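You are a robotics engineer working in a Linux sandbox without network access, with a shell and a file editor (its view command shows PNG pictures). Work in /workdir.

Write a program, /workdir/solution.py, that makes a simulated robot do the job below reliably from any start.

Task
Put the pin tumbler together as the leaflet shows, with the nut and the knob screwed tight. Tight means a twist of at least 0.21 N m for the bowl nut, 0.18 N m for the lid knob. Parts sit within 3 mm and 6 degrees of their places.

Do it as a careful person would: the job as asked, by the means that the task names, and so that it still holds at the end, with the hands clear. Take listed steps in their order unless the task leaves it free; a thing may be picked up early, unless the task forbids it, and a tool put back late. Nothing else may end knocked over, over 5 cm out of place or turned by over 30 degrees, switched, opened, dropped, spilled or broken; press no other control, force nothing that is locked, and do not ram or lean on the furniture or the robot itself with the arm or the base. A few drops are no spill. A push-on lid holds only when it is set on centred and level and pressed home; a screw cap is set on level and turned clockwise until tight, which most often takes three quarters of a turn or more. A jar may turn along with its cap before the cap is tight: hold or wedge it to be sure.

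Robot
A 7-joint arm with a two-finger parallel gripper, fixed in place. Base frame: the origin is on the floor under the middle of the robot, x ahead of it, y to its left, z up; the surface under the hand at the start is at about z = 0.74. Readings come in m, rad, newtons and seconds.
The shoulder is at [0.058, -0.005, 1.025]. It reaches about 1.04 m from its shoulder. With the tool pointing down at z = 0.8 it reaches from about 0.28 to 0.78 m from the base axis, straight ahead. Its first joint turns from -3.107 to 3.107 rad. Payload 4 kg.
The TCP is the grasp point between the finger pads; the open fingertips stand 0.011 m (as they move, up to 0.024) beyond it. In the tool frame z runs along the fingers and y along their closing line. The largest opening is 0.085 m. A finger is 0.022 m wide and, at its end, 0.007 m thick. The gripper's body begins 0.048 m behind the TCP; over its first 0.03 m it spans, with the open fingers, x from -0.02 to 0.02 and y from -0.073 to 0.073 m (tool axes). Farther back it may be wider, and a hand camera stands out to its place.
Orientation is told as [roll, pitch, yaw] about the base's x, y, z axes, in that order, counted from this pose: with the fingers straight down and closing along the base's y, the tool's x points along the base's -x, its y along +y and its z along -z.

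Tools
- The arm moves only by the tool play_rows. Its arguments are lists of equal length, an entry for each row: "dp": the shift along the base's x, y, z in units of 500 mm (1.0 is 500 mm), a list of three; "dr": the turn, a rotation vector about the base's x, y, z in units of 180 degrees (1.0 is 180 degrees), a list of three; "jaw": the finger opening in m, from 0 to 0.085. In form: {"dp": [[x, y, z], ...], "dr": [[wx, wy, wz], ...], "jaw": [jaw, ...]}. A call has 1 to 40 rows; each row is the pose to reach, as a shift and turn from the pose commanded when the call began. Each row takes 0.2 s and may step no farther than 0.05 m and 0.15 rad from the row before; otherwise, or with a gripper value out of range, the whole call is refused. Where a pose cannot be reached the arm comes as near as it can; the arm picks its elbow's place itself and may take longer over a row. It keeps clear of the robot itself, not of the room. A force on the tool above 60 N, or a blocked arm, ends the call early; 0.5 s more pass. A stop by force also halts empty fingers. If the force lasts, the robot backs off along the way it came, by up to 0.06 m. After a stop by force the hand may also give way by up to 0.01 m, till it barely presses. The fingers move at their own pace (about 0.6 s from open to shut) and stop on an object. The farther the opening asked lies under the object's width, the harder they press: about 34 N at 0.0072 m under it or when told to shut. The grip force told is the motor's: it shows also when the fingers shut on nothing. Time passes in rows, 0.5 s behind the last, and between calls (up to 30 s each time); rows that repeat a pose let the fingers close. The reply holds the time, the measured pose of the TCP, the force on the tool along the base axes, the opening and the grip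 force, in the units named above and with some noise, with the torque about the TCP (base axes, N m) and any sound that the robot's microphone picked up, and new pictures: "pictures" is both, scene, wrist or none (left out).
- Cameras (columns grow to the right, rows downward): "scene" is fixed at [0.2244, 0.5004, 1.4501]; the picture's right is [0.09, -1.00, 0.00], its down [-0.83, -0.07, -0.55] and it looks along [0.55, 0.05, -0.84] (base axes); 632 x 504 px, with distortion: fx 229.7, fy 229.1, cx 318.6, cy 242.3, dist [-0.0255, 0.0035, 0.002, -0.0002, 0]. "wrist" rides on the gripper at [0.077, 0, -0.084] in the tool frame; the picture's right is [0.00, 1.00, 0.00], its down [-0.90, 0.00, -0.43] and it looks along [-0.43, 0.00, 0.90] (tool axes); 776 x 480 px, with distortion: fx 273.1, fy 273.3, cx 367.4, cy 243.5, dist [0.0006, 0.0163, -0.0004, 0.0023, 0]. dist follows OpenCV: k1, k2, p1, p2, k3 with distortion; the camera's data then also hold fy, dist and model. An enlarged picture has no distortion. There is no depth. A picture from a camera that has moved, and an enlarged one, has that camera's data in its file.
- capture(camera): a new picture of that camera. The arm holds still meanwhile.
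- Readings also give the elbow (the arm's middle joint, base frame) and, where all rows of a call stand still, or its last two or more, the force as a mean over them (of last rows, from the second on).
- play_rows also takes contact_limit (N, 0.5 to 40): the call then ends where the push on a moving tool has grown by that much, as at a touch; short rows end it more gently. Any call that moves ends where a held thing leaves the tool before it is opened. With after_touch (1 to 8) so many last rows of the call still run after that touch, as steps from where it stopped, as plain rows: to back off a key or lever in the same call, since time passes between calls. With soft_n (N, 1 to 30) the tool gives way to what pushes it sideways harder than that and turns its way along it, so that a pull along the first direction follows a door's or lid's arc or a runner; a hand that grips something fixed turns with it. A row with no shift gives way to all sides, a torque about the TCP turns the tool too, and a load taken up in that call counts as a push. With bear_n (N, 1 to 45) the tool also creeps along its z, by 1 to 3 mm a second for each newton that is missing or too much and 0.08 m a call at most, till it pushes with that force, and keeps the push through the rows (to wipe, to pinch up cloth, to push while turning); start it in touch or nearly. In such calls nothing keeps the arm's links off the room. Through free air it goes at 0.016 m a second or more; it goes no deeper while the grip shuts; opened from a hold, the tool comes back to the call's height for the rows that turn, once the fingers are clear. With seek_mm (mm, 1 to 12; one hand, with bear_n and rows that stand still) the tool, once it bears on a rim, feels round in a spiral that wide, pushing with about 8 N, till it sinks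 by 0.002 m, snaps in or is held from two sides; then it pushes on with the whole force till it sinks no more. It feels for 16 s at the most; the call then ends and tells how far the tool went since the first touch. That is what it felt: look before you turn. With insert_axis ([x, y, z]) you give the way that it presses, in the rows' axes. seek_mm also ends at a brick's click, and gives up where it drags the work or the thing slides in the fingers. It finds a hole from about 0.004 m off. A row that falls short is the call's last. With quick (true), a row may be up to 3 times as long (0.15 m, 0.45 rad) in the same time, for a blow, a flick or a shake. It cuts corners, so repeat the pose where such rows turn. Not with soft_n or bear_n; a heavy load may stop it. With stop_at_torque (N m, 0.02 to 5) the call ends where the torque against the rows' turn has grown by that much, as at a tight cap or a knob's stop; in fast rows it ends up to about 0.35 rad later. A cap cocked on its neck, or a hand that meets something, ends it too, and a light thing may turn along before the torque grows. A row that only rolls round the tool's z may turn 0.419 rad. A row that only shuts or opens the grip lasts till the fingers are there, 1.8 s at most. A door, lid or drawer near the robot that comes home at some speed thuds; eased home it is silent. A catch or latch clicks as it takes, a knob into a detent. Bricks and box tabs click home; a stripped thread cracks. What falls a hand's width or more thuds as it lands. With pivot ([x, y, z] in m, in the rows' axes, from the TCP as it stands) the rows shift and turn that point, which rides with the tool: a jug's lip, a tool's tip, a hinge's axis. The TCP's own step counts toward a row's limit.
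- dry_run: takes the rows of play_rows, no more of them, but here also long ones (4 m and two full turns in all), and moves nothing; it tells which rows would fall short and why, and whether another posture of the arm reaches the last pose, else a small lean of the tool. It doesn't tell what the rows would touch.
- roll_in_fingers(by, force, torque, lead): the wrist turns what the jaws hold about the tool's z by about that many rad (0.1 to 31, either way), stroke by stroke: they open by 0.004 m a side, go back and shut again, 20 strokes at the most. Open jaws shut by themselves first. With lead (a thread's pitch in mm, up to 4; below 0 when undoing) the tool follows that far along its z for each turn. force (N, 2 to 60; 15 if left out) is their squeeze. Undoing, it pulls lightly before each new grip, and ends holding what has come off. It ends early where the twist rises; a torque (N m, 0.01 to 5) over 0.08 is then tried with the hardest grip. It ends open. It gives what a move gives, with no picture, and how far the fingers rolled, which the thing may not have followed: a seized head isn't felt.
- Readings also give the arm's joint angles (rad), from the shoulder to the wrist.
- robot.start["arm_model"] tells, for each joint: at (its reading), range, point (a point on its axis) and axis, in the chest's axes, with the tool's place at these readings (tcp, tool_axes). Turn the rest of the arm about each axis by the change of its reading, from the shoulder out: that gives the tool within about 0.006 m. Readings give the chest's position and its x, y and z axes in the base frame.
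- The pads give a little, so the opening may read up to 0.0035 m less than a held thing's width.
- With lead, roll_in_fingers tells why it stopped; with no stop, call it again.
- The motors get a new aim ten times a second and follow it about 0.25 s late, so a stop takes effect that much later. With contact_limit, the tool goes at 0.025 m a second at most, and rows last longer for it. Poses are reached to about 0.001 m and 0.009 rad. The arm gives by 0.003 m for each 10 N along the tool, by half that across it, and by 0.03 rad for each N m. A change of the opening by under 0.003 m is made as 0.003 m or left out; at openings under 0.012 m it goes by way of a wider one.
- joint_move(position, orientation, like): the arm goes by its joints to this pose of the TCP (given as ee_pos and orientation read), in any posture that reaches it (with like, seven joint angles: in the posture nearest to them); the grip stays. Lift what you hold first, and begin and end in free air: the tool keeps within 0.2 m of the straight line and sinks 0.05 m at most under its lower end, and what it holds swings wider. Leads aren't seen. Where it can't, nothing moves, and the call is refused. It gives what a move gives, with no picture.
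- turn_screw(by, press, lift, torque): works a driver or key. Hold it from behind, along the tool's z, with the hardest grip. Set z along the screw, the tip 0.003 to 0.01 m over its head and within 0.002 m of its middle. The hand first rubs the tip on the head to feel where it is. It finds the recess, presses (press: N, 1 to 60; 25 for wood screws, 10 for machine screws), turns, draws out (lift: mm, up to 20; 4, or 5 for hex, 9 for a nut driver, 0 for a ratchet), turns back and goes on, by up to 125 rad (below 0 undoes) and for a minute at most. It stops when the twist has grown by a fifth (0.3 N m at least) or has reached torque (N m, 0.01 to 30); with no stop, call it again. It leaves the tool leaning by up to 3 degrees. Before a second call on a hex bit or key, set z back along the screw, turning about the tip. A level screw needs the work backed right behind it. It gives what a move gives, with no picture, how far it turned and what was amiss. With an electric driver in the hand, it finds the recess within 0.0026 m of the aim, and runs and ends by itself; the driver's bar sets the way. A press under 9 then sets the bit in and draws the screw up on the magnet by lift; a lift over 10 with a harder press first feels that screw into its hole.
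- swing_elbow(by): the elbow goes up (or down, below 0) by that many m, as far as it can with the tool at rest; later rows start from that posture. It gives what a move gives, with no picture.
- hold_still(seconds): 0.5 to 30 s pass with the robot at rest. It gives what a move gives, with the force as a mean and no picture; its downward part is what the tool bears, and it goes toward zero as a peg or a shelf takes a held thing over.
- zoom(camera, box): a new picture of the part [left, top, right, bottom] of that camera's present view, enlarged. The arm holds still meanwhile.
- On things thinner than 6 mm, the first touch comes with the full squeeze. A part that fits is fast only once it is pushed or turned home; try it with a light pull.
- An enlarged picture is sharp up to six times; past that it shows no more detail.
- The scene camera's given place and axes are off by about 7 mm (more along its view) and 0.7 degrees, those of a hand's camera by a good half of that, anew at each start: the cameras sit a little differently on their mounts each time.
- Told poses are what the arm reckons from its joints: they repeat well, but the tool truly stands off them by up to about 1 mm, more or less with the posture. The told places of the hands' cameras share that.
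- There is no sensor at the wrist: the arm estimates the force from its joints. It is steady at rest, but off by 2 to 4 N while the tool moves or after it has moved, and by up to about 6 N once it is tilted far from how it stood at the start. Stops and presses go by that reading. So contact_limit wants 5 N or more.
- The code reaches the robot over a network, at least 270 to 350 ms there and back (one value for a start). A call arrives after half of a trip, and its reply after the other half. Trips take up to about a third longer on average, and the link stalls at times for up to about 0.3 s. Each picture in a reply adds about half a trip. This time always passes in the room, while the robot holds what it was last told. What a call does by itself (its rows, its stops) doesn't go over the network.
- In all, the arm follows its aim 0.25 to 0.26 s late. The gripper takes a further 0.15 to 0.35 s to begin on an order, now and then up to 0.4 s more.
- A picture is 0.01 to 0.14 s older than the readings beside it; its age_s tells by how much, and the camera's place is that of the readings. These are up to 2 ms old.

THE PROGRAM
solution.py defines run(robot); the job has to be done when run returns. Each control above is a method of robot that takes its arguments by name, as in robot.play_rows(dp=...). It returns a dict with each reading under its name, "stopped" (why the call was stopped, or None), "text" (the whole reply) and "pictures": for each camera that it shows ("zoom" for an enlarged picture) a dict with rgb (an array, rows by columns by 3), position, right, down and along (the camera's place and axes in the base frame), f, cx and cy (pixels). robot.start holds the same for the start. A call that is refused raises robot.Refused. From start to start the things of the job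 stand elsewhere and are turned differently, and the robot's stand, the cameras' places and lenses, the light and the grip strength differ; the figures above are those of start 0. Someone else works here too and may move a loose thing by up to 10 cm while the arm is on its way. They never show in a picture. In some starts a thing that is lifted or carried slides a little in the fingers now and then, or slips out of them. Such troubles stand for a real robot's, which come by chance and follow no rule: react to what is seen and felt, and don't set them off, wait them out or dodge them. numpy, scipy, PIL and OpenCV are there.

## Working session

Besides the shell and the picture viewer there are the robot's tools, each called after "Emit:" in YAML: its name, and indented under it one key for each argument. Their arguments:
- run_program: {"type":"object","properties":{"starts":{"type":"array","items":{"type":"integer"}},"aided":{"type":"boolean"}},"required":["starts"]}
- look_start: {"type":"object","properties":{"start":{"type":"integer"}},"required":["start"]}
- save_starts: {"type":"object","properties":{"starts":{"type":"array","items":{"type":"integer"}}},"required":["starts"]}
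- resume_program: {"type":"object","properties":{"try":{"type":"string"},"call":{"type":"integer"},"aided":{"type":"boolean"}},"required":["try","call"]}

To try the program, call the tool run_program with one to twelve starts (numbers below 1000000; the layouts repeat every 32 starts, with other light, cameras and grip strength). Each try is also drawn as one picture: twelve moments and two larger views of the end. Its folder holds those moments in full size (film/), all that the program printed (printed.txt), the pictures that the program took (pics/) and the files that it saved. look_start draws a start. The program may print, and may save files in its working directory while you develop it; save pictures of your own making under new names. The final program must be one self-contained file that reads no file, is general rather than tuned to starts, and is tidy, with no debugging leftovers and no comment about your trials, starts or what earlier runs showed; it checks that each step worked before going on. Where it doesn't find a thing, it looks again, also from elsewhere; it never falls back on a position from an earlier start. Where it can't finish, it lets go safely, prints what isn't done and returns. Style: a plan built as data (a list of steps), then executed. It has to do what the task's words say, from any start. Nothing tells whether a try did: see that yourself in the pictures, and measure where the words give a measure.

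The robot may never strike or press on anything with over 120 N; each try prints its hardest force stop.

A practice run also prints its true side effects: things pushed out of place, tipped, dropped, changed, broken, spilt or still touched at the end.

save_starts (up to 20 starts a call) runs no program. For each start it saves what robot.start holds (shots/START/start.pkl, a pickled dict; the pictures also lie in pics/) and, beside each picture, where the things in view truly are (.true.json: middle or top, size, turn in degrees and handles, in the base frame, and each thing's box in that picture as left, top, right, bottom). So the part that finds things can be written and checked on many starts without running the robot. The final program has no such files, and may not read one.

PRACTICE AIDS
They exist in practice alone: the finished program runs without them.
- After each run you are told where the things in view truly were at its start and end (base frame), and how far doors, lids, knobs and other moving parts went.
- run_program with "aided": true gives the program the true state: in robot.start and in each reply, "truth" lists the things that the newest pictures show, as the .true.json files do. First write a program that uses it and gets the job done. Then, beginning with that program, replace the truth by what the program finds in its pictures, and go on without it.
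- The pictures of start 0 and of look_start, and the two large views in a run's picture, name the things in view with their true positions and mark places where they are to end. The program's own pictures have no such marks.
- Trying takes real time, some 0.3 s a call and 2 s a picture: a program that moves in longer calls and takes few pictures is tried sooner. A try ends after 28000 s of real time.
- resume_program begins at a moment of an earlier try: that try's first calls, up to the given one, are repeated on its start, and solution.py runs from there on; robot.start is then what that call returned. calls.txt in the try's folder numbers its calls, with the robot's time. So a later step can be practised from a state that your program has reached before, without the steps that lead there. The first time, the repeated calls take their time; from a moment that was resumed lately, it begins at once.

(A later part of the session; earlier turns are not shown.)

```bash
cd /workdir && cat src/10_head.py src/20_arm.py src/30_see.py
```

```text
"""Puts the pin tumbler together: springs, deck, bowl, washer, nut, lid and knob.

The hand camera is calibrated on the tumbler's base. Every part is then located by fitting
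its outline to pictures: where it stands, how it sits in the fingers and how it came to rest.
Poses are 4 x 4 matrices; a part's origin is the middle of its underside, with z up.
"""
from contextlib import suppress
from dataclasses import dataclass, replace
from itertools import chain, combinations, product

import cv2
import numpy as np
from scipy.ndimage import map_coordinates
from scipy.spatial.transform import Rotation

MM = 0.001
TABLE = 0.74
UP = np.array([0.0, 0.0, 1.0])
FINGERS_DOWN = np.diag([-1.0, 1.0, -1.0])
FULLY_OPEN = 0.085


class Trouble(Exception):
    """Something did not work out, so that the step has to be tried again."""


class Slipped(Trouble):
    """What the fingers held is gone."""


# ---------------------------------------------------------------- poses

def turn(vector):
    return Rotation.from_rotvec(vector).as_matrix()


def turn_vector(matrix):
    return Rotation.from_matrix(matrix).as_rotvec()


def pose_at(position, rotation=None):
    pose = np.eye(4)
    pose[:3, 3] = position
    if rotation is not None:
        pose[:3, :3] = rotation
    return pose


def upright(x, y, z, yaw=0.0):
    return pose_at([x, y, z], turn(UP * yaw))


def shifted(pose, shift):
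    return pose_at(pose[:3, 3] + shift, pose[:3, :3])


def spun(pose, angle):
    """The pose turned about its own z."""
    return pose @ upright(0, 0, 0, angle)


def nudge(six):
    """The pose of a shift (first three numbers) and a turn (last three)."""
    return pose_at(six[:3], turn(six[3:]))


def step_between(start, goal):
    """The shift and the turn, along the base's axes, that lead from one pose to the other."""
    return goal[:3, 3] - start[:3, 3], turn_vector(goal[:3, :3] @ start[:3, :3].T)


def stepped(pose, shift, twist):
    return pose_at(pose[:3, 3] + shift, turn(twist) @ pose[:3, :3])


def carry(pose, points):
    return np.asarray(points) @ pose[:3, :3].T + pose[:3, 3]


def level(angle):
    """The level unit vector at this angle from the base's x."""
    return np.stack([np.cos(angle), np.sin(angle), np.zeros_like(angle)], axis=-1)


def wrap(angle, period=2 * np.pi):
    return (angle + period / 2) % period - period / 2


def yaw_of(pose):
    return np.arctan2(pose[1, 0] - pose[0, 1], pose[0, 0] + pose[1, 1])


def tilt_of(pose):
    return np.arccos(np.clip(pose[2, 2], -1, 1))


def swing_of(axis):
    """The shortest turn that leads from straight up to this axis."""
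    return unit(np.cross(UP, axis)) * np.arccos(np.clip(axis[2], -1, 1))


def apart(a, b):
    """The level distance between two points."""
    return np.hypot(a[0] - b[0], a[1] - b[1])


def unit(vectors):
    return vectors / np.maximum(np.linalg.norm(vectors, axis=-1, keepdims=True), 1e-12)


# ---------------------------------------------------------------- the arm

SHOULDER = np.array([0.06, 0.0, 1.025])
UPPER_ARM, FOREARM, WRIST_TO_TCP = 0.4208, 0.3143, 0.3095
FOLD, STRETCH = 0.33, 0.728
PALM = -0.048


def fingertip(opening):
    """How far the fingertips stand beyond the TCP at this opening."""
    return np.interp(opening, [0, 0.02, 0.035, 0.05, 0.065, 0.085],
                     np.array([24.2, 23.8, 22.6, 20.5, 17.3, 11.0]) * MM)


def bearing(point):
    """The direction in which a point lies, seen from the shoulder."""
    return np.arctan2(point[1] - SHOULDER[1], point[0] - SHOULDER[0])


def hand(heading, lean=0.0, toward=0.0):
    """The tool's rotation with its camera side at `heading` and its tip leaning `toward`."""
    return turn(level(toward - np.pi / 2) * lean) @ turn(UP * (heading + np.pi)) @ FINGERS_DOWN


def swing_and_heading(pose):
    """Splits the tool's rotation into a lean and a heading within the wrist's one turn."""
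    swing = swing_of(-pose[:3, 2])
    side = turn(-swing) @ pose[:3, 0]
    outward = bearing(pose[:3, 3])
    return swing, outward + wrap(np.arctan2(side[1], side[0]) - outward)


def wrist_twist(pose):
    return swing_and_heading(pose)[1] - bearing(pose[:3, 3])


def to_wrist(pose):
    """The vector from the shoulder to the wrist."""
    return pose[:3, 3] - WRIST_TO_TCP * pose[:3, 2] - SHOULDER


def in_reach(pose):
    return np.linalg.norm(to_wrist(pose)) <= STRETCH


def wrist_bend(pose):
    """The angle between forearm and tool with the elbow up. A straight wrist moves badly."""
    span = min(np.linalg.norm(to_wrist(pose)), STRETCH)
    droop = np.arccos((span ** 2 + FOREARM ** 2 - UPPER_ARM ** 2) / (2 * span * FOREARM))
    forearm = turn(unit(np.cross(UP, to_wrist(pose))) * droop) @ unit(to_wrist(pose))
    return np.arccos(np.clip(forearm @ pose[:3, 2], -1, 1))


def drawn_in(pose, radius):
    """The pose, shifted toward the robot till it is within this distance of the shoulder."""
    beyond = max(apart(pose[:3, 3], SHOULDER) - radius, 0)
    return shifted(pose, -level(bearing(pose[:3, 3])) * beyond)


def reaching(pose):
    """The pose, leaning outward about the TCP as far as it takes to reach it."""
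    for lean in np.arange(0, 0.6, 0.02):
        leaning = stepped(pose, 0, level(bearing(pose[:3, 3]) - np.pi / 2) * lean)
        if in_reach(leaning):
            break
    return leaning


class Arm:
    """Moves the tool. `pose` is what the readings tell, `aim` what the rows have asked for."""

    def __init__(self, robot):
        self.robot = robot
        self.jaw = FULLY_OPEN
        self.note(robot.start)

    def note(self, reply, aim=None):
        self.reply = reply
        rotation = Rotation.from_euler("xyz", reply["orientation"]).as_matrix() @ FINGERS_DOWN
        self.pose = pose_at(reply["ee_pos"], rotation)
        self.opening = reply["opening"]
        self.aim = self.pose
        if aim is not None and not reply["stopped"]:
            shift, twist = step_between(aim, self.pose)
            if np.linalg.norm(shift) < 2 * MM and np.linalg.norm(twist) < 0.02:
                self.aim = stepped(aim, 0.3 * shift, 0.3 * twist)
        return reply

    @property
    def position(self):
        return self.pose[:3, 3].copy()

    def play(self, shifts, turns=None, **options):
        """Plays rows given in metres and radians."""
        shifts = np.array(shifts, float)
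        turns = np.zeros_like(shifts) if turns is None else np.array(turns, float)
        reply = self.robot.play_rows(dp=(shifts / 0.5).tolist(), dr=(turns / np.pi).tolist(),
                                     jaw=[float(self.jaw)] * len(shifts), **options)
        return self.note(reply, stepped(self.aim, shifts[-1], turns[-1]))

    def follow(self, *goals, pace=1.0, **options):
        """Goes through these poses on straight lines, starting and ending gently."""
        keys = np.array([[*pose[:3, 3], *swing, heading] for pose in (self.aim, *goals)
                         for swing, heading in [swing_and_heading(pose)]])
        legs = np.diff(keys, axis=0)
        turning = np.linalg.norm(legs[:, 3:6], axis=1) + abs(legs[:, 6])
        effort = np.maximum(np.linalg.norm(legs[:, :3], axis=1) / 0.042, turning / 0.135) / pace
        marks = np.concatenate([[0], np.cumsum(effort + 1e-6)])
        count = int(np.ceil(marks[-1])) + (2 if marks[-1] > 0.3 else 0)
        speed = np.minimum(1, np.minimum(np.arange(count, 0, -1), np.arange(1, count + 1)) / 3)
        along = np.cumsum(speed) / speed.sum() * marks[-1]
        rows = np.array([np.interp(along, marks, column) for column in keys.T]).T
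        poses = [pose_at(row[:3], turn(row[3:6]) @ hand(row[6])) for row in rows]
        while poses:
            steps = [step_between(self.aim, pose) for pose in poses[:40]]
            wide = [i for i, (_, twist) in enumerate(steps) if np.linalg.norm(twist) > 2.9]
            steps = steps[:wide[0]] if wide else steps
            if self.play(*zip(*steps), **options)["stopped"]:
                break
            poses = poses[len(steps):]
        return self.reply

    def settle(self, goal, point=(0, 0, 0), within=0.5 * MM):
        """Trims away the level miss that the servos leave at a point riding with the tool."""
        for _ in range(3):
            miss = (carry(goal, point) - carry(self.pose, point)) * [1, 1, 0]
            if np.linalg.norm(miss) < within:
                return
            self.slide(0.7 * miss)

    def set_jaw(self, jaw):
        self.jaw = jaw
        return self.play([[0, 0, 0]] * 2)

    def slide(self, shift, step=0.01, **options):
        """Shifts the tool straight, without turning it."""
        shift = np.asarray(shift, float)
        count = int(np.clip(np.ceil(np.linalg.norm(shift) / step), 1, 40))
        return self.play(np.outer(np.arange(1, count + 1) / count, shift), **options)

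    def roll(self, by, torque, lead):
        """Turns what stands between the jaws; tells whether the twist has stopped that."""
        reply = self.note(self.robot.roll_in_fingers(by=float(by), force=20, torque=torque,
                                                     lead=float(np.copysign(lead, by))))
        return "rose to the torque" in reply["text"] or "turns too hard" in reply["text"]

    def unwind(self):
        """Rolls the tool till the last joint is in mid-range, and brings the elbow up."""
        angle = self.reply["joint angles"][6]
        shares = np.linspace(0, 1, int(abs(angle) / 0.25) + 2)[1:]
        self.play(np.zeros((len(shares), 3)), np.outer(shares * angle, self.aim[:3, 2]))
        if abs(self.reply["joint angles"][2]) > 0.7:
            self.note(self.robot.swing_elbow(by=0.2))

    def unfold(self, goal):
        """Goes by the joints into the elbow-up posture with the wrist in mid-range."""
        like = [bearing(goal[:3, 3]), 0.5, 0.0, 1.2, 0.0, 1.4, wrist_twist(goal)]
        angles = Rotation.from_matrix(goal[:3, :3] @ FINGERS_DOWN).as_euler("xyz")
        self.note(self.robot.joint_move(position=goal[:3, 3].tolist(),
                                        orientation=angles.tolist(),
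                                        like=[float(angle) for angle in like]))


# ---------------------------------------------------------------- pictures

FAINTEST_EDGE = 1.5


class View:
    """A picture of the hand camera, with the camera's and the tool's pose."""

    def __init__(self, picture, mount, correction, opening):
        self.rgb = np.asarray(picture["rgb"])
        self.size = np.array(self.rgb.shape[1::-1])
        self.focal = np.array([picture["f"], picture.get("fy", picture["f"])])
        self.centre = np.array([picture["cx"], picture["cy"]])
        self.dist = picture.get("dist")
        self.told = told_pose(picture)
        self.tool = self.told @ np.linalg.inv(mount)
        self.pose = self.told @ correction
        self.opening = opening
        self.smooth = cv2.GaussianBlur(self.rgb.astype(np.float32), (0, 0), 1.0)

    @property
    def position(self):
        return self.pose[:3, 3]

    def project(self, points, pose=None):
        pose = self.pose if pose is None else pose
        local = (points - pose[:3, 3]) @ pose[:3, :3]
        flat = np.clip(local[..., :2] / np.maximum(local[..., 2:], 1e-3), -3, 3)
        if self.dist is not None:
            k1, k2, p1, p2, k3 = self.dist
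            x, y = flat[..., 0], flat[..., 1]
            r2 = x * x + y * y
            gain = 1 + r2 * (k1 + r2 * (k2 + r2 * k3))
            flat = np.stack([x * gain + 2 * p1 * x * y + p2 * (r2 + 2 * x * x),
                             y * gain + p1 * (r2 + 2 * y * y) + 2 * p2 * x * y], axis=-1)
        return flat * self.focal + self.centre

    def shows(self, points):
        """Which of these points are inside the picture and not behind the gripper."""
        pixels = self.project(points)
        seen = np.all((pixels > 3) & (pixels < self.size - 4), axis=-1)
        to_tool = np.linalg.inv(self.tool)
        eye = carry(to_tool, self.position)
        rays = carry(to_tool, points) - eye + 1e-9
        for low, high in gripper_boxes(self.opening):
            a, b = (low - eye) / rays, (high - eye) / rays
            enter, leave = np.minimum(a, b).max(axis=-1), np.maximum(a, b).min(axis=-1)
            seen &= (enter > leave) | (enter > 1)
        return seen

    def edges_across(self, pixels, normals, reach):
        """The offset along each normal of the best colour edge, and whether there is one."""
        steps = np.arange(-reach - 1, reach + 1.01, 0.5)
        along = normals[:, ::-1] * [1, -1]
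        profile = 0
        for side in (-1.5, 0, 1.5):
            spots = (pixels + side * along)[:, None] + normals[:, None] * steps[:, None]
            profile += np.stack([map_coordinates(self.smooth[..., c], spots.T[::-1], order=1,
                                                 mode="nearest").T for c in range(3)], -1) / 3
        slope = np.linalg.norm(profile[:, 2:] - profile[:, :-2], axis=-1)
        steps = steps[1:-1]
        before, here, after = slope[:, :-2], slope[:, 1:-1], slope[:, 2:]
        peaks = np.where((here >= before) & (here >= after), here, 0)
        best = np.argmax(peaks * np.exp(-(steps[1:-1] / reach) ** 2), axis=1)
        a, b, c = (values[np.arange(len(best)), best] for values in (before, peaks, after))
        offset = steps[1:-1][best] + 0.25 * (a - c) / np.minimum(a - 2 * b + c, -1e-3)
        return offset, b > FAINTEST_EDGE

    def edge_field(self, blur, faint):
        """Per pixel, the strength of the colour edge (0 to 1) with twice its direction.

        An edge as weak as `faint` counts half.
        """
        image = cv2.GaussianBlur(self.smooth, (0, 0), blur)
        gx, gy = (cv2.Sobel(image, cv2.CV_32F, *order) * blur / 8 for order in ((1, 0), (0, 1)))
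        doubled = np.stack([(gx * gx - gy * gy).sum(-1), 2 * (gx * gy).sum(-1)], axis=-1)
        strength = np.sqrt(np.linalg.norm(doubled, axis=-1))
        nearby = cv2.dilate(strength, np.ones((2 * round(1.5 * blur) + 1,) * 2, np.uint8))
        return unit(doubled) * (strength / (nearby + faint))[..., None]


def told_pose(picture):
    axes = np.column_stack([picture["right"], picture["down"], picture["along"]])
    return pose_at(picture["position"], Rotation.from_matrix(axes).as_matrix())


def gripper_boxes(opening):
    """Boxes in the tool frame, as (low, high) corners, round the fingers, links and palm."""
    tip, gap = fingertip(opening), opening / 2 - 0.5 * MM
    boxes = [([-0.012, gap, -0.03], [0.012, gap + 0.010, tip + MM]),
             ([-0.015, gap, -0.03], [0.015, gap + 0.018, tip - 0.018]),
             ([-0.021, gap + 0.004, -0.09], [0.021, gap + 0.036, tip - 0.038]),
             ([-0.021, 0.0, -0.09], [0.021, 0.045, PALM])]
    mirror = np.array([1, -1, 1])
    return [(np.array(low) * side, np.array(high) * side)
            for low, high in boxes for side in (1, mirror)]


# ---------------------------------------------------------------- outlines

@dataclass
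class Outline:
    """Points on a part's edges. One counts only where its `facing` points at the camera."""
    points: np.ndarray
    tangents: np.ndarray
    facing: np.ndarray

    def __add__(self, other):
        return Outline(np.vstack([self.points, other.points]),
                       np.vstack([self.tangents, other.tangents]),
                       np.vstack([self.facing, other.facing]))

    def moved(self, pose):
        return Outline(carry(pose, self.points), self.tangents @ pose[:3, :3].T,
                       self.facing @ pose[:3, :3].T)

    def __getitem__(self, which):
        return Outline(self.points[which], self.tangents[which], self.facing[which])

    def rim(self):
        """Its outermost edges."""
        radial = np.linalg.norm(self.points[:, :2], axis=1)
        return self[radial > 0.9 * radial.max()]

    def seen_in(self, view, pose):
        """The points that this view shows of the part at this pose, their pixels and normals."""
        placed = self.moved(pose)
        toward = (placed.facing * unit(view.position - placed.points)).sum(axis=1)
        seen = view.shows(placed.points) & ((toward > 0.04) | ~self.facing.any(axis=1))
        pixels = view.project(placed.points[seen])
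        along = unit(view.project(placed.points[seen] + 1e-5 * placed.tangents[seen]) - pixels)
        return self.points[seen], pixels, along[:, ::-1] * [1, -1]


def ring(radius, z, count=48, side=0, slope=0.0, lobes=0, swell=0.0):
    """A level ring (mm); with side 1 or -1 only its part near to or far from the camera."""
    angles = np.arange(count) * 2 * np.pi / count

    def curve(at):
        return (level(at) * (radius + swell * np.cos(lobes * at))[:, None] + z * UP) * MM

    tangents = unit(curve(angles + 1e-4) - curve(angles - 1e-4))
    return Outline(curve(angles), tangents, side * np.cross(tangents, UP) + slope * UP)


def frame(length, width, z, count=16):
    """A level rectangle (mm)."""
    corners = np.array([[x * length / 2, y * width / 2, z]
                        for x, y in ((1, 1), (-1, 1), (-1, -1), (1, -1))]) * MM
    sides = np.roll(corners, -1, axis=0) - corners
    points = (corners + np.linspace(0.1, 0.9, count)[:, None, None] * sides).reshape(-1, 3)
    return Outline(points, np.tile(unit(sides), (count, 1)), np.zeros_like(points))


def coils(length, radius):
    """The stripes across the top of a spring (mm) that lies along x."""
    points = grid(2 * MM, level(0.0) * length / 2 * MM, level(np.pi / 2) * 0.65 * radius * MM)
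    tangents = np.tile(level(np.pi / 2 + 0.08), (len(points), 1))
    return Outline(points + UP * 1.8 * radius * MM, tangents, np.zeros_like(points))


def repeated(outline, places):
    copies = [outline.moved(pose_at(place)) for place in places]
    return sum(copies[1:], copies[0])


# ---------------------------------------------------------------- fitting

def grid(step, *spans):
    """Shifts in these steps, as far as each of the spans (vectors) reaches either way."""
    counts = [round(np.linalg.norm(span) / step) for span in spans]
    return np.array([sum(k * step * unit(np.asarray(span)) for k, span in zip(ks, spans))
                     for ks in product(*(range(-count, count + 1) for count in counts))])


def level_grid(step, span):
    return grid(step, level(0.0) * span, level(np.pi / 2) * span)


def edge_scores(views, outline, poses, shifts, step, faint=3 * FAINTEST_EDGE):
    """How well (up to 1) the outline lies on edges, for each pose with each of the shifts."""
    scores = np.zeros((len(poses), len(shifts)))
    for view in views:
        distance = np.linalg.norm(carry(poses[0], outline.points.mean(axis=0)) - view.position)
        edges = view.edge_field(max(1.0, 0.6 * step * view.focal[0] / distance), faint)
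        for score, pose in zip(scores, poses):
            points, _, normals = outline.seen_in(view, pose)
            across, down = normals.T
            doubled = np.column_stack([across ** 2 - down ** 2, 2 * across * down])
            pixels = view.project(carry(pose, points) + shifts[:, None])
            pixels = np.clip(np.rint(pixels), 0, view.size - 1).astype(int)
            agreement = (edges[pixels[..., 1], pixels[..., 0]] * doubled).sum(axis=-1)
            score += np.maximum(agreement, -0.1).sum(axis=1) / max(len(points), 30)
    return scores / len(views)


def best_of(views, outline, poses, shifts, step, count=3, spacing=0.0, **options):
    """Among these poses, with each of the shifts, the few whose outlines lie best on edges."""
    scores, best = edge_scores(views, outline, poses, shifts, step, **options), []
    while len(best) < count and scores.max() > -1:
        pose, shift = np.unravel_index(scores.argmax(), scores.shape)
        best.append(shifted(poses[pose], shifts[shift]))
        scores[:, np.linalg.norm(shifts - shifts[shift], axis=1) < spacing + 2.5 * step] = -1
    return best


def fit(views, outline, pose, spread, reaches=(6, 4, 2.5, 2.5), camera_spread=None):
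    """Snaps the outline onto the edges in the views.

    `spread` tells how far the pose may be off, along and about its own axes. With
    `camera_spread` the camera's place on its mount is fitted too. Gives the pose, the share
    of the outline that lies on edges, and the camera's correction.
    """
    spread = np.concatenate([spread, np.zeros(6) if camera_spread is None else camera_spread])
    free = np.flatnonzero(spread)
    scaled = np.zeros(len(free))
    starts = [view.pose for view in views]

    def unpack(values):
        full = np.zeros(12)
        full[free] = values * spread[free]
        return pose @ nudge(full[:6]), nudge(full[6:])

    def misses(values):
        placed, correction = unpack(values)
        return np.concatenate([
            ((view.project(carry(placed, points), start @ correction) - found) * normals).sum(1)
            for view, start, (points, found, normals) in zip(views, starts, matches)])

    for reach in reaches:
        placed, correction = unpack(scaled)
        matches, expected = [], 0
        for view, start in zip(views, starts):
            view.pose = start @ correction
            points, pixels, normals = outline.seen_in(view, placed)
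            expected += len(points)
            if len(points) < 12:
                return placed, 0.0, correction
            offset, ok = view.edges_across(pixels, normals, reach)
            matches.append((points[ok], (pixels + normals * offset[:, None])[ok], normals[ok]))
        for _ in range(4):
            miss = misses(scaled)
            slopes = np.column_stack([(misses(scaled + 1e-3 * axis) - miss) / 1e-3
                                      for axis in np.eye(len(free))])
            weights = 1 / (1 + (miss / max(0.7, reach / 4)) ** 2)
            normal = slopes.T @ (slopes * weights[:, None]) + 4 * np.eye(len(free))
            scaled -= np.linalg.solve(normal, slopes.T @ (weights * miss) + 4 * scaled)
    placed, correction = unpack(scaled)
    return placed, np.sum(abs(misses(scaled)) < 1.2) / expected, correction
```

```bash
cd /workdir && cat src/35_spot.py src/50_grip.py
```

```text
# ---------------------------------------------------------------- spotting things on the mat

CELL = 0.003


def ramp(value, low, high):
    return np.clip((value - low) / (high - low), 0, 1)


def colour_shares(rgb):
    """For each colour's name, how much (0 to 1) each pixel has that colour."""
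    r, g, b = np.moveaxis(rgb + 4.0, -1, 0)
    blue = ramp(b / g, 1.25, 1.5)
    green = ramp(g / r, 1.22, 1.4) * (1 - blue)
    red = ramp(r / g, 1.5, 1.8)
    return dict(blue=blue, green=green, red=red, plain=np.clip(1 - blue - green - red, 0, 1))


@dataclass
class Patch:
    """How a thing looks from above: a disc, or with a `length` a bar, at some height."""
    colour: str
    width: float
    height: float
    length: float = 0.0

    def stencils(self, yaw):
        """Weights for the cells inside the patch and for those just round it."""
        cells = int(max(self.length, self.width) / CELL * 0.6) + 6
        x, y = np.meshgrid(*[np.arange(-cells, cells + 1) * CELL] * 2)
        along, across = x * np.cos(yaw) + y * np.sin(yaw), y * np.cos(yaw) - x * np.sin(yaw)
        beyond = np.hypot(x, y) - self.width / 2
        if self.length:
            beyond = np.maximum(abs(along) - self.length / 2, abs(across) - self.width / 2)
        inside, border = (beyond < -MM) & (beyond > -0.02), (beyond > 3 * MM) & (beyond < 0.012)
        return [(mask / mask.sum()).astype(np.float32) for mask in (inside, border)]


def spots(views, patch, count=4):
    """Level poses on the table where the views show this patch with the mat round it."""
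    corner = np.mean([view.position for view in views], axis=0) - [0.6, 0.6, 0]
    x, y = np.meshgrid(*[corner[axis] + np.arange(400) * CELL for axis in (0, 1)])
    points = np.stack([x, y, np.full_like(x, TABLE + patch.height)], axis=-1)
    seen, coloured, mat = np.zeros((3, *x.shape), np.float32)
    for view in views:
        shown = view.shows(points)
        pixels = view.project(points).astype(np.float32)
        shares = colour_shares(cv2.remap(view.smooth, pixels, None, cv2.INTER_LINEAR))
        seen += shown
        coloured += shown * shares[patch.colour]
        mat = np.maximum(mat, shown * shares["green"])
    coloured *= (1 - mat) / np.maximum(seen, 1)
    seen = np.minimum(seen, 1)

    def share(layer, stencil):
        return cv2.filter2D(layer, -1, stencil) / np.maximum(cv2.filter2D(seen, -1, stencil), 0.7)

    yaws = np.arange(0, np.pi, 0.06) if patch.length else [0.0]
    scores = np.array([share(coloured, inside) * share(mat, border)
                       for inside, border in map(patch.stencils, yaws)])
    score = scores.max(axis=0) * (np.hypot(x - SHOULDER[0], y - SHOULDER[1]) < 1.0)
    found, best = [], score.max()
    while len(found) < count and score.max() > max(0.35, 0.55 * best):
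        cell = np.unravel_index(score.argmax(), score.shape)
        yaw = yaws[scores[:, cell[0], cell[1]].argmax()]
        found.append(upright(x[cell], y[cell], TABLE, yaw))
        score[np.hypot(x - x[cell], y - y[cell]) < 0.8 * max(patch.width, patch.length)] = 0
    return found


# ---------------------------------------------------------------- choosing grips

TWISTS = np.linspace(-2.4, 2.4, 49)
LEANS = np.arange(0, 0.85, 0.05)
STEEP = np.radians([-30, 60])
PAD_HALF_WIDTH = 0.011
BODY = (np.array([-0.045, -0.045, -0.25]), np.array([0.045, 0.045, -0.078]))
CAMERA = (np.array([0.04, -0.03, -0.11]), np.array([0.10, 0.03, -0.065]))


@dataclass(eq=False)
class Thing:
    """A part and its pose, which is a guess while it is `lost`.

    `post` is its place on the board while it stands there, `home` where it stood at first.
    """
    part: Part
    post: np.ndarray = None
    pose: np.ndarray = None
    home: np.ndarray = None
    lost: bool = False

    @property
    def position(self):
        return self.pose[:3, 3]

    @property
    def leaning(self):
        return tilt_of(self.pose) > 0.01

    def tubes(self):
        """Its solids, as rows of x, y, inner radius, outer radius and top."""
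        stretch = max(self.part.patch.length - self.part.patch.width, 0) / 2
        return [(x, y, inner * MM, outer * MM, z + top * MM)
                for x, y, z in carry(self.pose, grid(0.02, level(0.0) * stretch))
                for inner, outer, top in self.part.solids]


def hand_points(opening):
    shares = np.array(list(product(np.linspace(0, 1, 4), repeat=3)))
    return np.vstack([low + shares * (high - low)
                      for low, high in (*gripper_boxes(opening), BODY, CAMERA)])


def crowding(tool, opening, tubes):
    """How near the hand comes to tubes that reach up to it: 0 is clear, 1 a touch, more a clash."""
    points = carry(tool, hand_points(opening))
    lowest = points[:, 2].min()
    x, y, inner, outer, top = tubes[tubes[:, 4] > lowest].T[..., None]
    radial = np.hypot(points[:, 0] - x, points[:, 1] - y)
    beyond = np.array([np.maximum(inner - radial, radial - outer), points[:, 2] - top])
    gaps = np.hypot(*np.maximum(beyond, 0)) + np.minimum(beyond.max(axis=0), 0)
    return (1 - gaps.min(initial=0.015) / 0.015) ** 2 + 9 * (lowest < TABLE - 3 * MM)


def strain(tool):
    """How badly a pose suits the arm: twisted, stretched, folded or with a straight wrist."""
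    span, twist = np.linalg.norm(to_wrist(tool)), abs(wrist_twist(tool))
    beyond = max(span - STRETCH + 0.004, FOLD - span, 0)
    return twist + 500 * beyond + 10 * max(0.5 - wrist_bend(tool), twist - TWISTS[-1], 0)


def grip_on(thing, pose, twist, lean=0.0, side=0):
    """The tool's pose for holding the thing, with the tip leaning toward the camera's side."""
    part, heading = thing.part, bearing(pose[:3, 3]) + twist
    rotation = hand(heading, lean, heading)
    across, closing, along = rotation.T
    tips = max(part.tips, part.height - 0.034 * np.cos(lean) + 0.010 * np.sin(lean))
    if thing.post is None:
        tips = max(tips, MM)
    behind = max(5 * MM, PAD_HALF_WIDTH * np.cos(lean) * (1 - np.sin(lean)))
    corner = UP * tips - level(heading) * behind + closing * side * part.off_axis
    grip = pose_at(corner + PAD_HALF_WIDTH * across - fingertip(part.width) * along, rotation)
    return nudge([*pose[:3, 3], *swing_of(pose[:3, 2])]) @ grip


def over(part, grip):
    """The grip, raised till the fingertips are above the part."""
    return shifted(grip, UP * (part.overlap + 0.012))


def level_twists(pose):
    """The wrist's twists at which the jaws close level on a part that leans or lies like this."""
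    twists = wrap(np.arctan2(pose[1, 2], pose[0, 2]) - bearing(pose[:3, 3]) + np.array([0, np.pi]))
    return twists[abs(twists) < 2.5]


def choose_grip(thing, goal, tubes):
    """The grip that clears the tubes and reaches thing and goal with the least lean, or None."""
    sides = (1, -1) if thing.part.off_axis else (0,)
    leans = [lean for lean in LEANS
             if any(in_reach(shifted(grip_on(thing, goal, twist, lean, side), UP * 0.012))
                    for twist in TWISTS for side in sides)]
    options = []
    for twist, side in product(level_twists(thing.pose) if thing.leaning else TWISTS, sides):
        for lean in leans:
            grip = grip_on(thing, thing.pose, twist, lean, side)
            if in_reach(over(thing.part, grip)):
                crowded = crowding(grip, thing.part.jaw, tubes)
                options.append((4 * lean + 0.15 * abs(twist) + 6 * crowded, grip))
                if crowded < 0.5:
                    break
    return min(options, key=lambda option: option[0])[1] if options else None


def side_grips(part, pose, leans, skews=(0.0,)):
    """Grips on a part that lies on its side, each with the pose that the part then has."""
    middle = carry(pose, UP * part.height / 2)
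    for twist, lean, skew, roll in product(level_twists(pose), leans, skews, skews):
        heading = bearing(middle) + twist + skew
        head = level(heading) * (1 if lean < 0 else -1)
        rotation = turn(head * roll / 2) @ hand(heading, lean, heading)
        grip = pose_at(middle + head * 3 * MM - rotation[:, 2] * 0.015, rotation)
        lowest = carry(grip, hand_points(part.width))[:, 2].min()
        yield (shifted(grip, UP * (middle[2] - part.radius + MM - lowest)),
               nudge([*(middle - head * part.height / 2), *swing_of(head)]))


def choose_turnover(thing, places, tubes):
    """For a part on its side: the grip, the part's pose in it, and its new pose on the table.

    A steep grip lets the part be stood up. Where there is no room for one, the part is only
    laid down where there will be.
    """
    def cost(tool):
        return strain(tool) + 20 * crowding(tool, part.jaw, tubes)

    def best_grip(*choices):
        return min(side_grips(part, *choices), key=lambda option: cost(option[0]))

    part = thing.part
    grip, pose = best_grip(thing.pose, STEEP)
    goals = [upright(*place[:2], TABLE, yaw) for place in places for yaw in np.arange(0, 6.2, 0.3)]
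    if cost(grip) < 6:
        held = np.linalg.inv(grip) @ pose
        return grip, held, min(goals, key=lambda goal: cost(goal @ np.linalg.inv(held)))
    grip, pose = best_grip(thing.pose, (-0.25, 0.0, 0.3, 0.6), (-0.35, 0.0, 0.35))
    held = np.linalg.inv(grip) @ pose
    lying = pose_at(UP * part.radius - pose[:3, 2] * part.height / 2, pose[:3, :3])
    return grip, held, min(
        (goal @ lying for goal in goals),
        key=lambda goal: cost(goal @ np.linalg.inv(held)) + 3 * cost(best_grip(goal, STEEP)[0]))


def choose_yaw(goal, held, period):
    """The goal, turned by a whole number of periods, at which the arm holds the part best."""
    return min((spun(goal, yaw) for yaw in np.arange(0, 2 * np.pi, period or 0.1)),
               key=lambda pose: strain(pose @ np.linalg.inv(held)))
```

```bash
cd /workdir && cat src/60_job.py
```

```text
# ---------------------------------------------------------------- the job

def outward(radius, degrees):
    return SHOULDER + radius * level(np.radians(degrees))


SURVEY = [outward(0.55, degrees) for degrees in (8, 38, 68)]
FURTHER_LOOKS = [outward(0.8, 65), outward(0.8, 15), outward(0.55, -22), outward(0.55, 98)]
CAMERA_HEIGHT = 1.14
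TRAVEL_RADIUS = 0.65
HEADROOM = 0.02
TORQUE_MARGINS = (0.21, 0.17, 0.13, 0.10, 0.08)
TRIES = 4
STEP_TRIES = 10


@dataclass
class Seat:
    """Where a part belongs, in the frame of the thing that it goes `on`.

    The part is lined up at the height `entry` and comes to rest `thread` above its place,
    which is as far as it is then screwed down, by `lead` (mm) a turn, till it holds `torque`.
    """
    on: str
    place: np.ndarray
    entry: float
    keyed: bool = False
    thread: float = 0.0
    lead: float = 0.0
    torque: float = 0.0


class Job:
    """Keeps track of the things and does the plan's steps. A step that fails raises Trouble."""

    def __init__(self, robot):
        self.arm = Arm(robot)
        self.eye = Eye(self.arm)
        self.things = {part.name: Thing(part) for part in (BASE, BOARD, DECK, BOWL, LID, KNOB)}
        self.things.update({f"spring {number}": Thing(SPRING, post)
                            for number, post in enumerate(SPRING_POSTS, 1)})
        self.things.update(washer=Thing(WASHER, WASHER_POST), nut=Thing(NUT, NUT_POST))
        self.overview = []
        self.tumbler = []
        self.load = None
        self.held = None
        self.refuge = None

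    # ------------------------------------------------------------ moving

    def others(self, thing):
        return [other for other in self.things.values()
                if other is not thing and other.pose is not None]

    def tubes(self, besides):
        return np.array([tube for other in self.others(besides)
                         for tube in other.tubes()]).reshape(-1, 5)

    def load_pose(self):
        return self.arm.pose @ self.held

    def carrying_to(self, pose):
        """The tool's pose that brings the load to this pose."""
        return pose @ np.linalg.inv(self.held)

    def check_hold(self):
        if self.load and not self.load.part.fills(self.arm.opening):
            thing, self.load = self.load, None
            here = self.load_pose()[:3, 3]
            here += (thing.position - here) * min(1.0, 0.06 / (apart(thing.position, here) + MM))
            thing.pose, thing.lost = upright(*here[:2], TABLE), True
            raise Slipped(f"the {thing.part.name} has slipped out of the fingers")

    def go(self, *goals, **options):
        stopped = self.arm.follow(*goals, **options)["stopped"]
        self.check_hold()
        if stopped:
            raise Trouble(f"the arm was held up: {stopped}")

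    def hang(self, tool):
        """How much room the hand needs below the TCP, with what it holds sliding in it."""
        lowest = carry(tool, hand_points(0.0))[:, 2].min() - HEADROOM
        if self.load:
            part = self.load.part
            underside = carry(tool @ self.held, ring(part.radius / MM, 0).points)[:, 2].min()
            lowest = min(lowest, underside - max(HEADROOM, part.overlap + 3 * MM))
        return tool[2, 3] - lowest

    def travel(self, goal, jaw=FULLY_OPEN):
        """Rises, crosses over all that stands near the way, and stops above the goal.

        The way keeps to the robot's side of the table, in front of the leaflet. Empty fingers
        take the opening `jaw` once they are up.
        """
        start = self.arm.aim
        route = [start, drawn_in(start, TRAVEL_RADIUS), drawn_in(goal, TRAVEL_RADIUS), goal]
        if apart(start[:3, 3], goal[:3, 3]) < 0.05:
            route = [start, goal]
        track = np.vstack([np.linspace(a[:2, 3], b[:2, 3], 12) for a, b in zip(route, route[1:])])
        x, y, _, outer, top = self.tubes(self.load).T
        gaps = np.hypot(track[:, :1] - x, track[:, 1:] - y).min(axis=0) - outer
        width = 0.14 + (self.load.part.radius + self.load.part.off_axis if self.load else 0)
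        floor = top[gaps < width].max(initial=TABLE)
        route = [reaching(shifted(pose, UP * max(floor + self.hang(pose) - pose[2, 3], 0)))
                 for pose in route]
        if route[0][2, 3] > start[2, 3] + 2 * MM:
            self.go(*[reaching(shifted(start, UP * share * (route[0][2, 3] - start[2, 3])))
                      for share in (0.25, 0.5, 1)], pace=0.8)
        self.arm.jaw = 0.0 if self.load else jaw
        self.go(*route[1:], pace=0.8 if self.load else 1.0)

    def hover(self, goal, jaw=FULLY_OPEN):
        self.travel(goal, jaw)
        if np.linalg.norm(goal[:3, 3] - self.arm.position) > 2 * MM:
            self.go(goal)

    # ------------------------------------------------------------ finding

    def lookout(self, point):
        """The tool's pose from which the camera looks straight down at this point."""
        rotation = hand(bearing(point), 0.44, bearing(point))
        camera = drawn_in(upright(point[0], point[1], CAMERA_HEIGHT), 0.8)[:3, 3]
        return pose_at(camera - rotation @ self.eye.mount[:3, 3], rotation)

    def look_down_at(self, point):
        self.hover(self.lookout(point))
        return self.eye.look()

    def survey(self):
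        self.arm.unfold(self.lookout(SURVEY[0]))
        self.overview = [self.look_down_at(point) for point in SURVEY]

    def looks(self, *first):
        """Pictures from above these points, and then from all over the table."""
        return ([self.look_down_at(point)] for point in (*first, *FURTHER_LOOKS, *SURVEY))

    def taken(self, thing, pose):
        """Whether another thing is known to stand there, or to show a like top there."""
        own = np.array(replace(thing, pose=pose).tubes())[:, None]
        x, y, _, outer, top = np.moveaxis(abs(own - self.tubes(thing)), -1, 0)
        alike = np.max([np.hypot(x, y), 2 * outer, 4 * top - 6 * MM], axis=0) < 0.4 * own[..., 3]
        return alike.any() or any(
            apart(pose[:3, 3], other.position) < 0.7 * min(thing.part.radius, other.part.radius)
            and (other.part is thing.part or abs(pose[2, 3] - other.position[2]) < 3 * MM)
            for other in self.others(thing) if not other.lost)

    def find(self, thing):
        """Measures a thing that stands on the mat, looking round for it as far as needed."""
        part = thing.part
        known = thing.pose is not None
        looks = self.looks(thing.position) if known else chain([self.overview], self.looks())
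        for guess in chain([thing.pose] * known,
                           (spot for views in looks for spot in spots(views, part.patch))):
            if self.taken(thing, guess):
                continue
            self.hover(self.lookout(guess[:3, 3]))
            pose = self.eye.measure(part, guess, min(0.03, part.radius), self.eye.doubt)
            if pose is not None:
                thing.pose = thing.home = upright(*pose[:2, 3], TABLE, yaw_of(pose))
                for rider in self.things.values():
                    if part is BOARD and rider.post is not None:
                        rider.pose = rider.home = thing.pose @ pose_at(rider.post)
                return
        raise Trouble(f"the {part.name} is nowhere to be seen")

    def floors(self, thing, point, within=0.0):
        """The heights of the table and of the broad things at this point, from the lowest up."""
        x, y, inner, outer, top = self.tubes(thing).T
        there = np.hypot(x - point[0], y - point[1]) < outer + within
        return np.unique([TABLE, *top[there & (inner == 0) & (outer > 0.02)].round(4)])

    def search_round(self, thing, point):
        """Looks at a point from two sides, and gives the poses near it that the thing may have."""
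        part, ahead = thing.part, level(bearing(point))
        views = []
        for side in (-0.1, 0.1):
            self.hover(self.lookout(point - 0.05 * ahead + side * np.cross(UP, ahead)))
            views.append(self.eye.zoom(part, upright(*point[:2], TABLE), SEARCH_SPAN))
        floors = self.floors(thing, point, SEARCH_SPAN)
        if part is not SPRING:
            x, y, _, outer, top = self.tubes(thing).T
            near = np.hypot(x - point[0], y - point[1]) < SEARCH_SPAN + outer
            top = max(top[near].max(initial=TABLE) + 0.01, TABLE + part.radius)
            yield from sightings(views, part, point, floors, top)
            return
        for floor in floors:
            yield from (pose for pose in standing_springs(views, point, floor)
                        if self.floors(thing, pose[:3, 3])[-1] == floor)
        for pose in toppled_springs(views, point, floors):
            middle = carry(pose, UP * part.height / 2)
            yield shifted(pose, UP * (self.floors(thing, middle)[-1] + part.radius - middle[2]))

    def whereabouts(self, thing):
        """Poses that a part may have: the known one, then what a widening search turns up."""
        if not thing.lost:
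            yield thing.pose
        if thing.post is not None:
            before = thing.position
            self.find(self.things["board"])
            if apart(before, thing.position) > 2 * MM:
                yield thing.pose
        thing.post, thing.lost, last = None, True, thing.position
        around = last + 0.11 * level(bearing(last) + np.array([-0.5, 0.5, 1, 0]) * np.pi)
        spotted = (spot[:3, 3] for views in self.looks(last)
                   for spot in spots(views, thing.part.patch, 2) if not self.taken(thing, spot))
        for point in chain([last], around, spotted):
            yield from (pose for pose in self.search_round(thing, point)
                        if not self.taken(thing, pose))
        thing.pose = upright(*last)

    def calibrate(self, base):
        self.find(base)
        views = []
        for twist, height in ((0, 0.15), (-2, 0.15), (0, 0.23), (2, 0.15)):
            rotation = hand(bearing(base.position) + twist)
            self.hover(reaching(pose_at(base.position + UP * height, rotation)))
            views.append(self.eye.zoom(BASE, base.pose, 0.02))
        base.pose = self.eye.calibrate(views, base.pose)
        self.tumbler = [base]
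        for view in self.overview:
            view.pose = view.told @ self.eye.correction

    def inspect(self, thing, guess, span, rise=0.0):
        """Measures a thing on the tumbler from where the hand is, or else from other sides."""
        for twist in (None, 0.5, -1.2, 1.5):
            if twist is not None:
                self.hover(reaching(over(thing.part, grip_on(thing, guess, twist))))
            pose = self.eye.measure(thing.part, guess, span, rise)
            if pose is not None:
                return pose
        raise Trouble(f"the {thing.part.name} does not show where it should be")

    def top_rim(self):
        """The topmost large thing of the tumbler, and its part as far as that always shows."""
        top = [thing for thing in self.tumbler if thing.part.large][-1]
        return top, replace(top.part, outline=top.part.outline.rim(), period=0.0,
                            least_fit=GOOD_FIT)

    def tumbler_stays(self):
        top, part = self.top_rim()
        pose = self.eye.measure(part, top.pose, 5 * MM)
        return pose is not None and apart(pose[:3, 3], top.position) < 2 * MM

    def find_tumbler(self):
        top, part = self.top_rim()
        if self.tumbler == [top]:
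            return self.find(top)
        if top.part is BASE:
            places = carry(np.linalg.inv(top.pose), [thing.position for thing in self.tumbler[1:]])
            part = replace(part, outline=part.outline + repeated(SPRING.outline, places),
                           period=BASE.period)
        self.hover(self.lookout(top.position))
        pose = self.eye.measure(part, top.pose, 0.11)
        if pose is None:
            raise Trouble("the tumbler does not show where it stood")
        if apart(pose[:3, 3], top.position) > 2 * MM:
            move = pose @ np.linalg.inv(top.pose)
            for thing in self.tumbler:
                thing.pose = move @ thing.pose

    # ------------------------------------------------------------ picking up

    def close_round(self, part, grip, leeway=4 * MM):
        """Lowers the open fingers round the part; they may meet a floor `leeway` too early."""
        above = shifted(grip, UP * (self.arm.position[2] - grip[2, 3]))
        if self.arm.follow(above, grip, pace=0.25, contact_limit=12)["stopped"]:
            if self.arm.position[2] > grip[2, 3] + leeway:
                raise Trouble(f"the fingers do not get round the {part.name}")
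            self.arm.slide(UP * 2 * MM)
        self.arm.settle(grip, within=MM)

    def grasp(self, thing, grip, refuge, **options):
        """Takes the thing; `refuge` is a pose at which it can be set down after trouble."""
        thing.lost = True
        self.close_round(thing.part, grip, **options)
        self.arm.set_jaw(0.0)
        if not thing.part.fills(self.arm.opening):
            self.arm.set_jaw(thing.part.jaw)
            raise Trouble(f"the fingers have missed the {thing.part.name}")
        self.load, self.refuge, thing.post = thing, refuge, None

    def free_places(self, thing):
        """The roomiest places on the mat between the other things."""
        x, y, _, outer, _ = self.tubes(thing).T
        places = np.array([np.mean([other.position for other in three], axis=0)
                           for three in combinations(self.others(thing), 3)])
        room = (np.hypot(places[:, :1] - x, places[:, 1:2] - y) - outer).min(axis=1)
        for _ in range(10):
            place = places[room.argmax()]
            yield place
            room[apart(places.T, place) < 0.04] = 0
            if room.max() < 0.03:
                break

    def stand_up(self, thing):
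        """Takes a part that lies on its side and sets it down where there is room."""
        grip, held, goal = choose_turnover(thing, self.free_places(thing), self.tubes(thing))
        self.hover(over(thing.part, grip), thing.part.jaw)
        self.grasp(thing, grip, goal, leeway=9 * MM)
        self.held = held
        self.hover(self.carrying_to(shifted(goal, UP * 0.015)))
        self.bear_down(goal[2, 3] - 5 * MM, push=6)
        self.let_go()

    def approach(self, thing, goal):
        """Brings the open hand over the thing and gives the grip, as seen from there."""
        for thing.pose in self.whereabouts(thing):
            if tilt_of(thing.pose) > 1.4:
                self.stand_up(thing)
                raise Trouble(f"the {thing.part.name} lay on its side and has been set down anew")
            grip = choose_grip(thing, goal, self.tubes(thing))
            if grip is None:
                continue
            self.hover(over(thing.part, grip), thing.part.jaw)
            pose = self.eye.measure(thing.part, thing.pose, 6 * MM)
            if pose is not None:
                grip, thing.pose = shifted(grip, pose[:3, 3] - thing.position), pose
                return grip
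        raise Trouble(f"the {thing.part.name} is not to be found within reach")

    def pick(self, thing, goal):
        self.grasp(thing, self.approach(thing, goal), thing.home)
        pose = self.eye.measure(thing.part, thing.pose, 8 * MM if thing.part.large else 4 * MM)
        thing.pose = thing.pose if pose is None else pose
        self.held = np.linalg.inv(self.arm.pose) @ thing.pose

    # ------------------------------------------------------------ putting on

    def seat_pose(self, seat, height):
        return self.things[seat.on].pose @ pose_at([*seat.place[:2], height])

    def see_held(self):
        """Measures anew how the load sits in the fingers, and gives its pose."""
        held = self.eye.measure_held(self.load.part, self.held)
        if held is not None:
            self.held = held
        else:
            self.arm.set_jaw(0.0)
            self.check_hold()
            if self.load.part.large:
                raise Trouble(f"the {self.load.part.name} has swung in the fingers")
        return self.load_pose()

    def line_up(self, goal):
        """Brings the load to the goal and holds it there, whatever it does in the fingers."""
        for _ in range(TRIES):
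            pose = self.see_held()
            if self.load.part.off_axis and not in_reach(self.carrying_to(goal)):
                goal = choose_yaw(goal, self.held, 0)
            shift, twist = step_between(pose, goal)
            if np.linalg.norm(shift) < 2 * MM and np.linalg.norm(twist) < 0.02:
                return self.arm.settle(self.carrying_to(goal), self.held[:3, 3])
            stages = (shifted(goal, UP * max(-shift[2], 0)), goal)
            self.go(*[reaching(self.carrying_to(stage)) for stage in stages], pace=0.5)
        raise Trouble(f"the {self.load.part.name} does not keep its place in the fingers")

    def bear_down(self, height, push):
        """Lowers the load toward this height and a little past it, till it bears."""
        self.arm.slide(UP * (height - 8 * MM - self.load_pose()[2, 3]), 4 * MM,
                       contact_limit=push + self.load.part.weight)
        self.check_hold()

    def lower(self, height, push):
        """Lowers the load till it bears; tells whether it has come down to this height.

        The height of a small part shows less sharply than that of a large one.
        """
        near = 2.5 * MM if self.load.part.large else 5 * MM
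        gap = self.load_pose()[2, 3] - height
        for _ in range(TRIES):
            self.bear_down(height, push)
            gap, before = self.see_held()[2, 3] - height, gap
            if gap < -5 * MM:
                raise Trouble(f"nothing bears the {self.load.part.name} at its place")
            if gap < near or gap > before - 2 * MM:
                break
        return gap < near

    def thread_on(self, entry, height):
        """Lowers the load over its peg or rod; where it sticks, tries a little to each side."""
        ahead = level(bearing(entry[:3, 3]))
        aside = np.cross(UP, ahead)
        for number, way in enumerate((0 * UP, ahead, -ahead, aside, -aside)):
            self.line_up(shifted(entry, way * 1.3 * MM))
            if self.lower(height, push=6 + number):
                return
            self.arm.slide(UP * (entry[2, 3] - self.load_pose()[2, 3]))
        raise Trouble(f"the {self.load.part.name} does not go down to its place")

    def let_go(self):
        thing, self.load = self.load, None
        thing.pose = upright(*self.load_pose()[:3, 3], yaw_of(self.load_pose()))
        self.arm.set_jaw(thing.part.jaw)
        self.go(reaching(over(thing.part, self.arm.aim)), pace=0.5)

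    def carry_over(self, seat):
        """Brings the load over its seat, and gives the pose at which it is to be lined up."""
        period = self.load.part.period * seat.keyed
        entry = choose_yaw(self.seat_pose(seat, seat.entry), self.held, period)
        self.travel(self.carrying_to(entry))
        return entry

    def put(self, thing, seat):
        self.pick(thing, self.seat_pose(seat, seat.entry))
        entry = self.carry_over(seat)
        if not thing.part.large and not self.tumbler_stays():
            self.find_tumbler()
            entry = self.carry_over(seat)
        rest = self.seat_pose(seat, seat.place[2] + seat.thread)[:3, 3]
        try:
            self.thread_on(entry, rest[2])
            self.let_go()
        except Slipped as slip:
            print(f"{slip} over its place")
        pose = self.inspect(thing, upright(*rest, yaw_of(entry)), 4 * MM,
                            rise=4 * MM * thing.part.large)
        if apart(pose[:3, 3], rest) > 2.8 * MM or pose[2, 3] - rest[2] > 2.8 * MM:
            raise Trouble(f"the {thing.part.name} has not come to rest in its place")
        thing.pose, thing.lost = upright(*pose[:2, 3], rest[2], yaw_of(pose)), False
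        self.tumbler.append(thing)

    # ------------------------------------------------------------ screwing down

    def screw(self, thing, by, torque, lead):
        """Turns a part on the rod and measures it; tells whether it has held the torque."""
        part, grip = thing.part, reaching(grip_on(thing, thing.pose, 0.0))
        if np.linalg.norm(grip[:3, 3] - self.arm.position) > 0.008:
            self.hover(reaching(over(part, grip)), part.jaw)
        self.close_round(part, grip)
        firm = self.arm.roll(by, torque, lead)
        self.arm.set_jaw(part.jaw)
        self.arm.unwind()
        guess = shifted(thing.pose, UP * (self.arm.position[2] - grip[2, 3]))
        height = self.inspect(thing, guess, MM, rise=5 * MM)[2, 3]
        thing.pose = pose_at([*guess[:2, 3], height], guess[:3, :3])
        return firm

    def tighten(self, thing, seat):
        """Screws a part down till it has twice held more than its torque at its place.

        The margin asked for shrinks with each go at the seat, since weak fingers slip early.
        """
        home = self.seat_pose(seat, seat.place[2])[2, 3]
        margins, stops = list(TORQUE_MARGINS), 0
        for _ in range(10):
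            turns = (thing.position[2] - home) / MM / seat.lead
            by = 2.5 if stops else np.clip(2 * np.pi * turns + 4, 4, 30)
            firm = self.screw(thing, by, seat.torque + margins[0], seat.lead)
            gap = thing.position[2] - home
            if firm and gap > 0.55 * seat.thread:
                self.screw(thing, -4, seat.torque + margins[0], seat.lead)
                continue
            stops += firm
            if stops == 2:
                return
            if stops or turns * seat.lead < 1.5:
                margins = margins[1:] or margins
        raise Trouble(f"the {thing.part.name} does not come tight")

    # ------------------------------------------------------------ after trouble

    def put_back(self):
        """Sets the load down at its refuge or, if the way is barred, where it is."""
        with suppress(Trouble):
            self.hover(reaching(over(self.load.part, self.carrying_to(self.refuge))))
        if self.load:
            self.bear_down(TABLE, push=8)
            self.let_go()

    def recover(self):
        """Frees the hand and looks whether the tumbler still stands where it stood."""
        if self.load:
            self.put_back()
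        if self.tumbler:
            with suppress(Trouble):
                self.find_tumbler()

    def stand_clear(self):
        if self.load:
            self.put_back()
        self.hover(self.lookout(SURVEY[0]))


# ---------------------------------------------------------------- the plan

def on_rod(height, **thread):
    return Seat("motor deck", UP * height, entry=0.157, **thread)


NUT_SEAT = on_rod(0.099, thread=8.5 * MM, lead=1.5, torque=0.21)
KNOB_SEAT = on_rod(0.132, thread=4 * MM, lead=1.0, torque=0.18)

PLAN = [
    (Job.survey,),
    (Job.calibrate, "base"),
    *[(Job.find, name) for name in ("motor deck", "bowl", "lid", "lid knob", "board")],
    *[(Job.put, f"spring {number}", Seat("base", peg + UP * 0.050, entry=0.067))
      for number, peg in enumerate(PEGS, 1)],
    (Job.put, "motor deck", Seat("base", UP * 0.060, entry=0.085, keyed=True)),
    (Job.put, "bowl", on_rod(0.032)),
    (Job.put, "washer", on_rod(0.094)),
    (Job.put, "nut", NUT_SEAT),
    (Job.tighten, "nut", NUT_SEAT),
    (Job.put, "lid", on_rod(0.110)),
    (Job.put, "lid knob", KNOB_SEAT),
    (Job.tighten, "lid knob", KNOB_SEAT),
    (Job.stand_clear,),
]


def title(step):
    return " ".join([step[0].__name__.replace("_", " "), *step[1:2]])


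def attempt(job, step):
    """Does a step, trying again after trouble; tells whether it is done."""
    action, *details = step
    for again in range(STEP_TRIES):
        try:
            if again and action is not Job.stand_clear:
                job.recover()
            action(job, *[job.things[name] for name in details[:1]], *details[1:])
            return True
        except (Trouble, job.arm.robot.Refused) as trouble:
            print(f"{title(step)}: {trouble}")
    return False


def run(robot):
    job = Job(robot)
    for number, step in enumerate(PLAN):
        if not attempt(job, step):
            attempt(job, PLAN[-1])
            print("Not done:", ", ".join(map(title, PLAN[number:-1])))
            return
    print("The pin tumbler is put together.")
```

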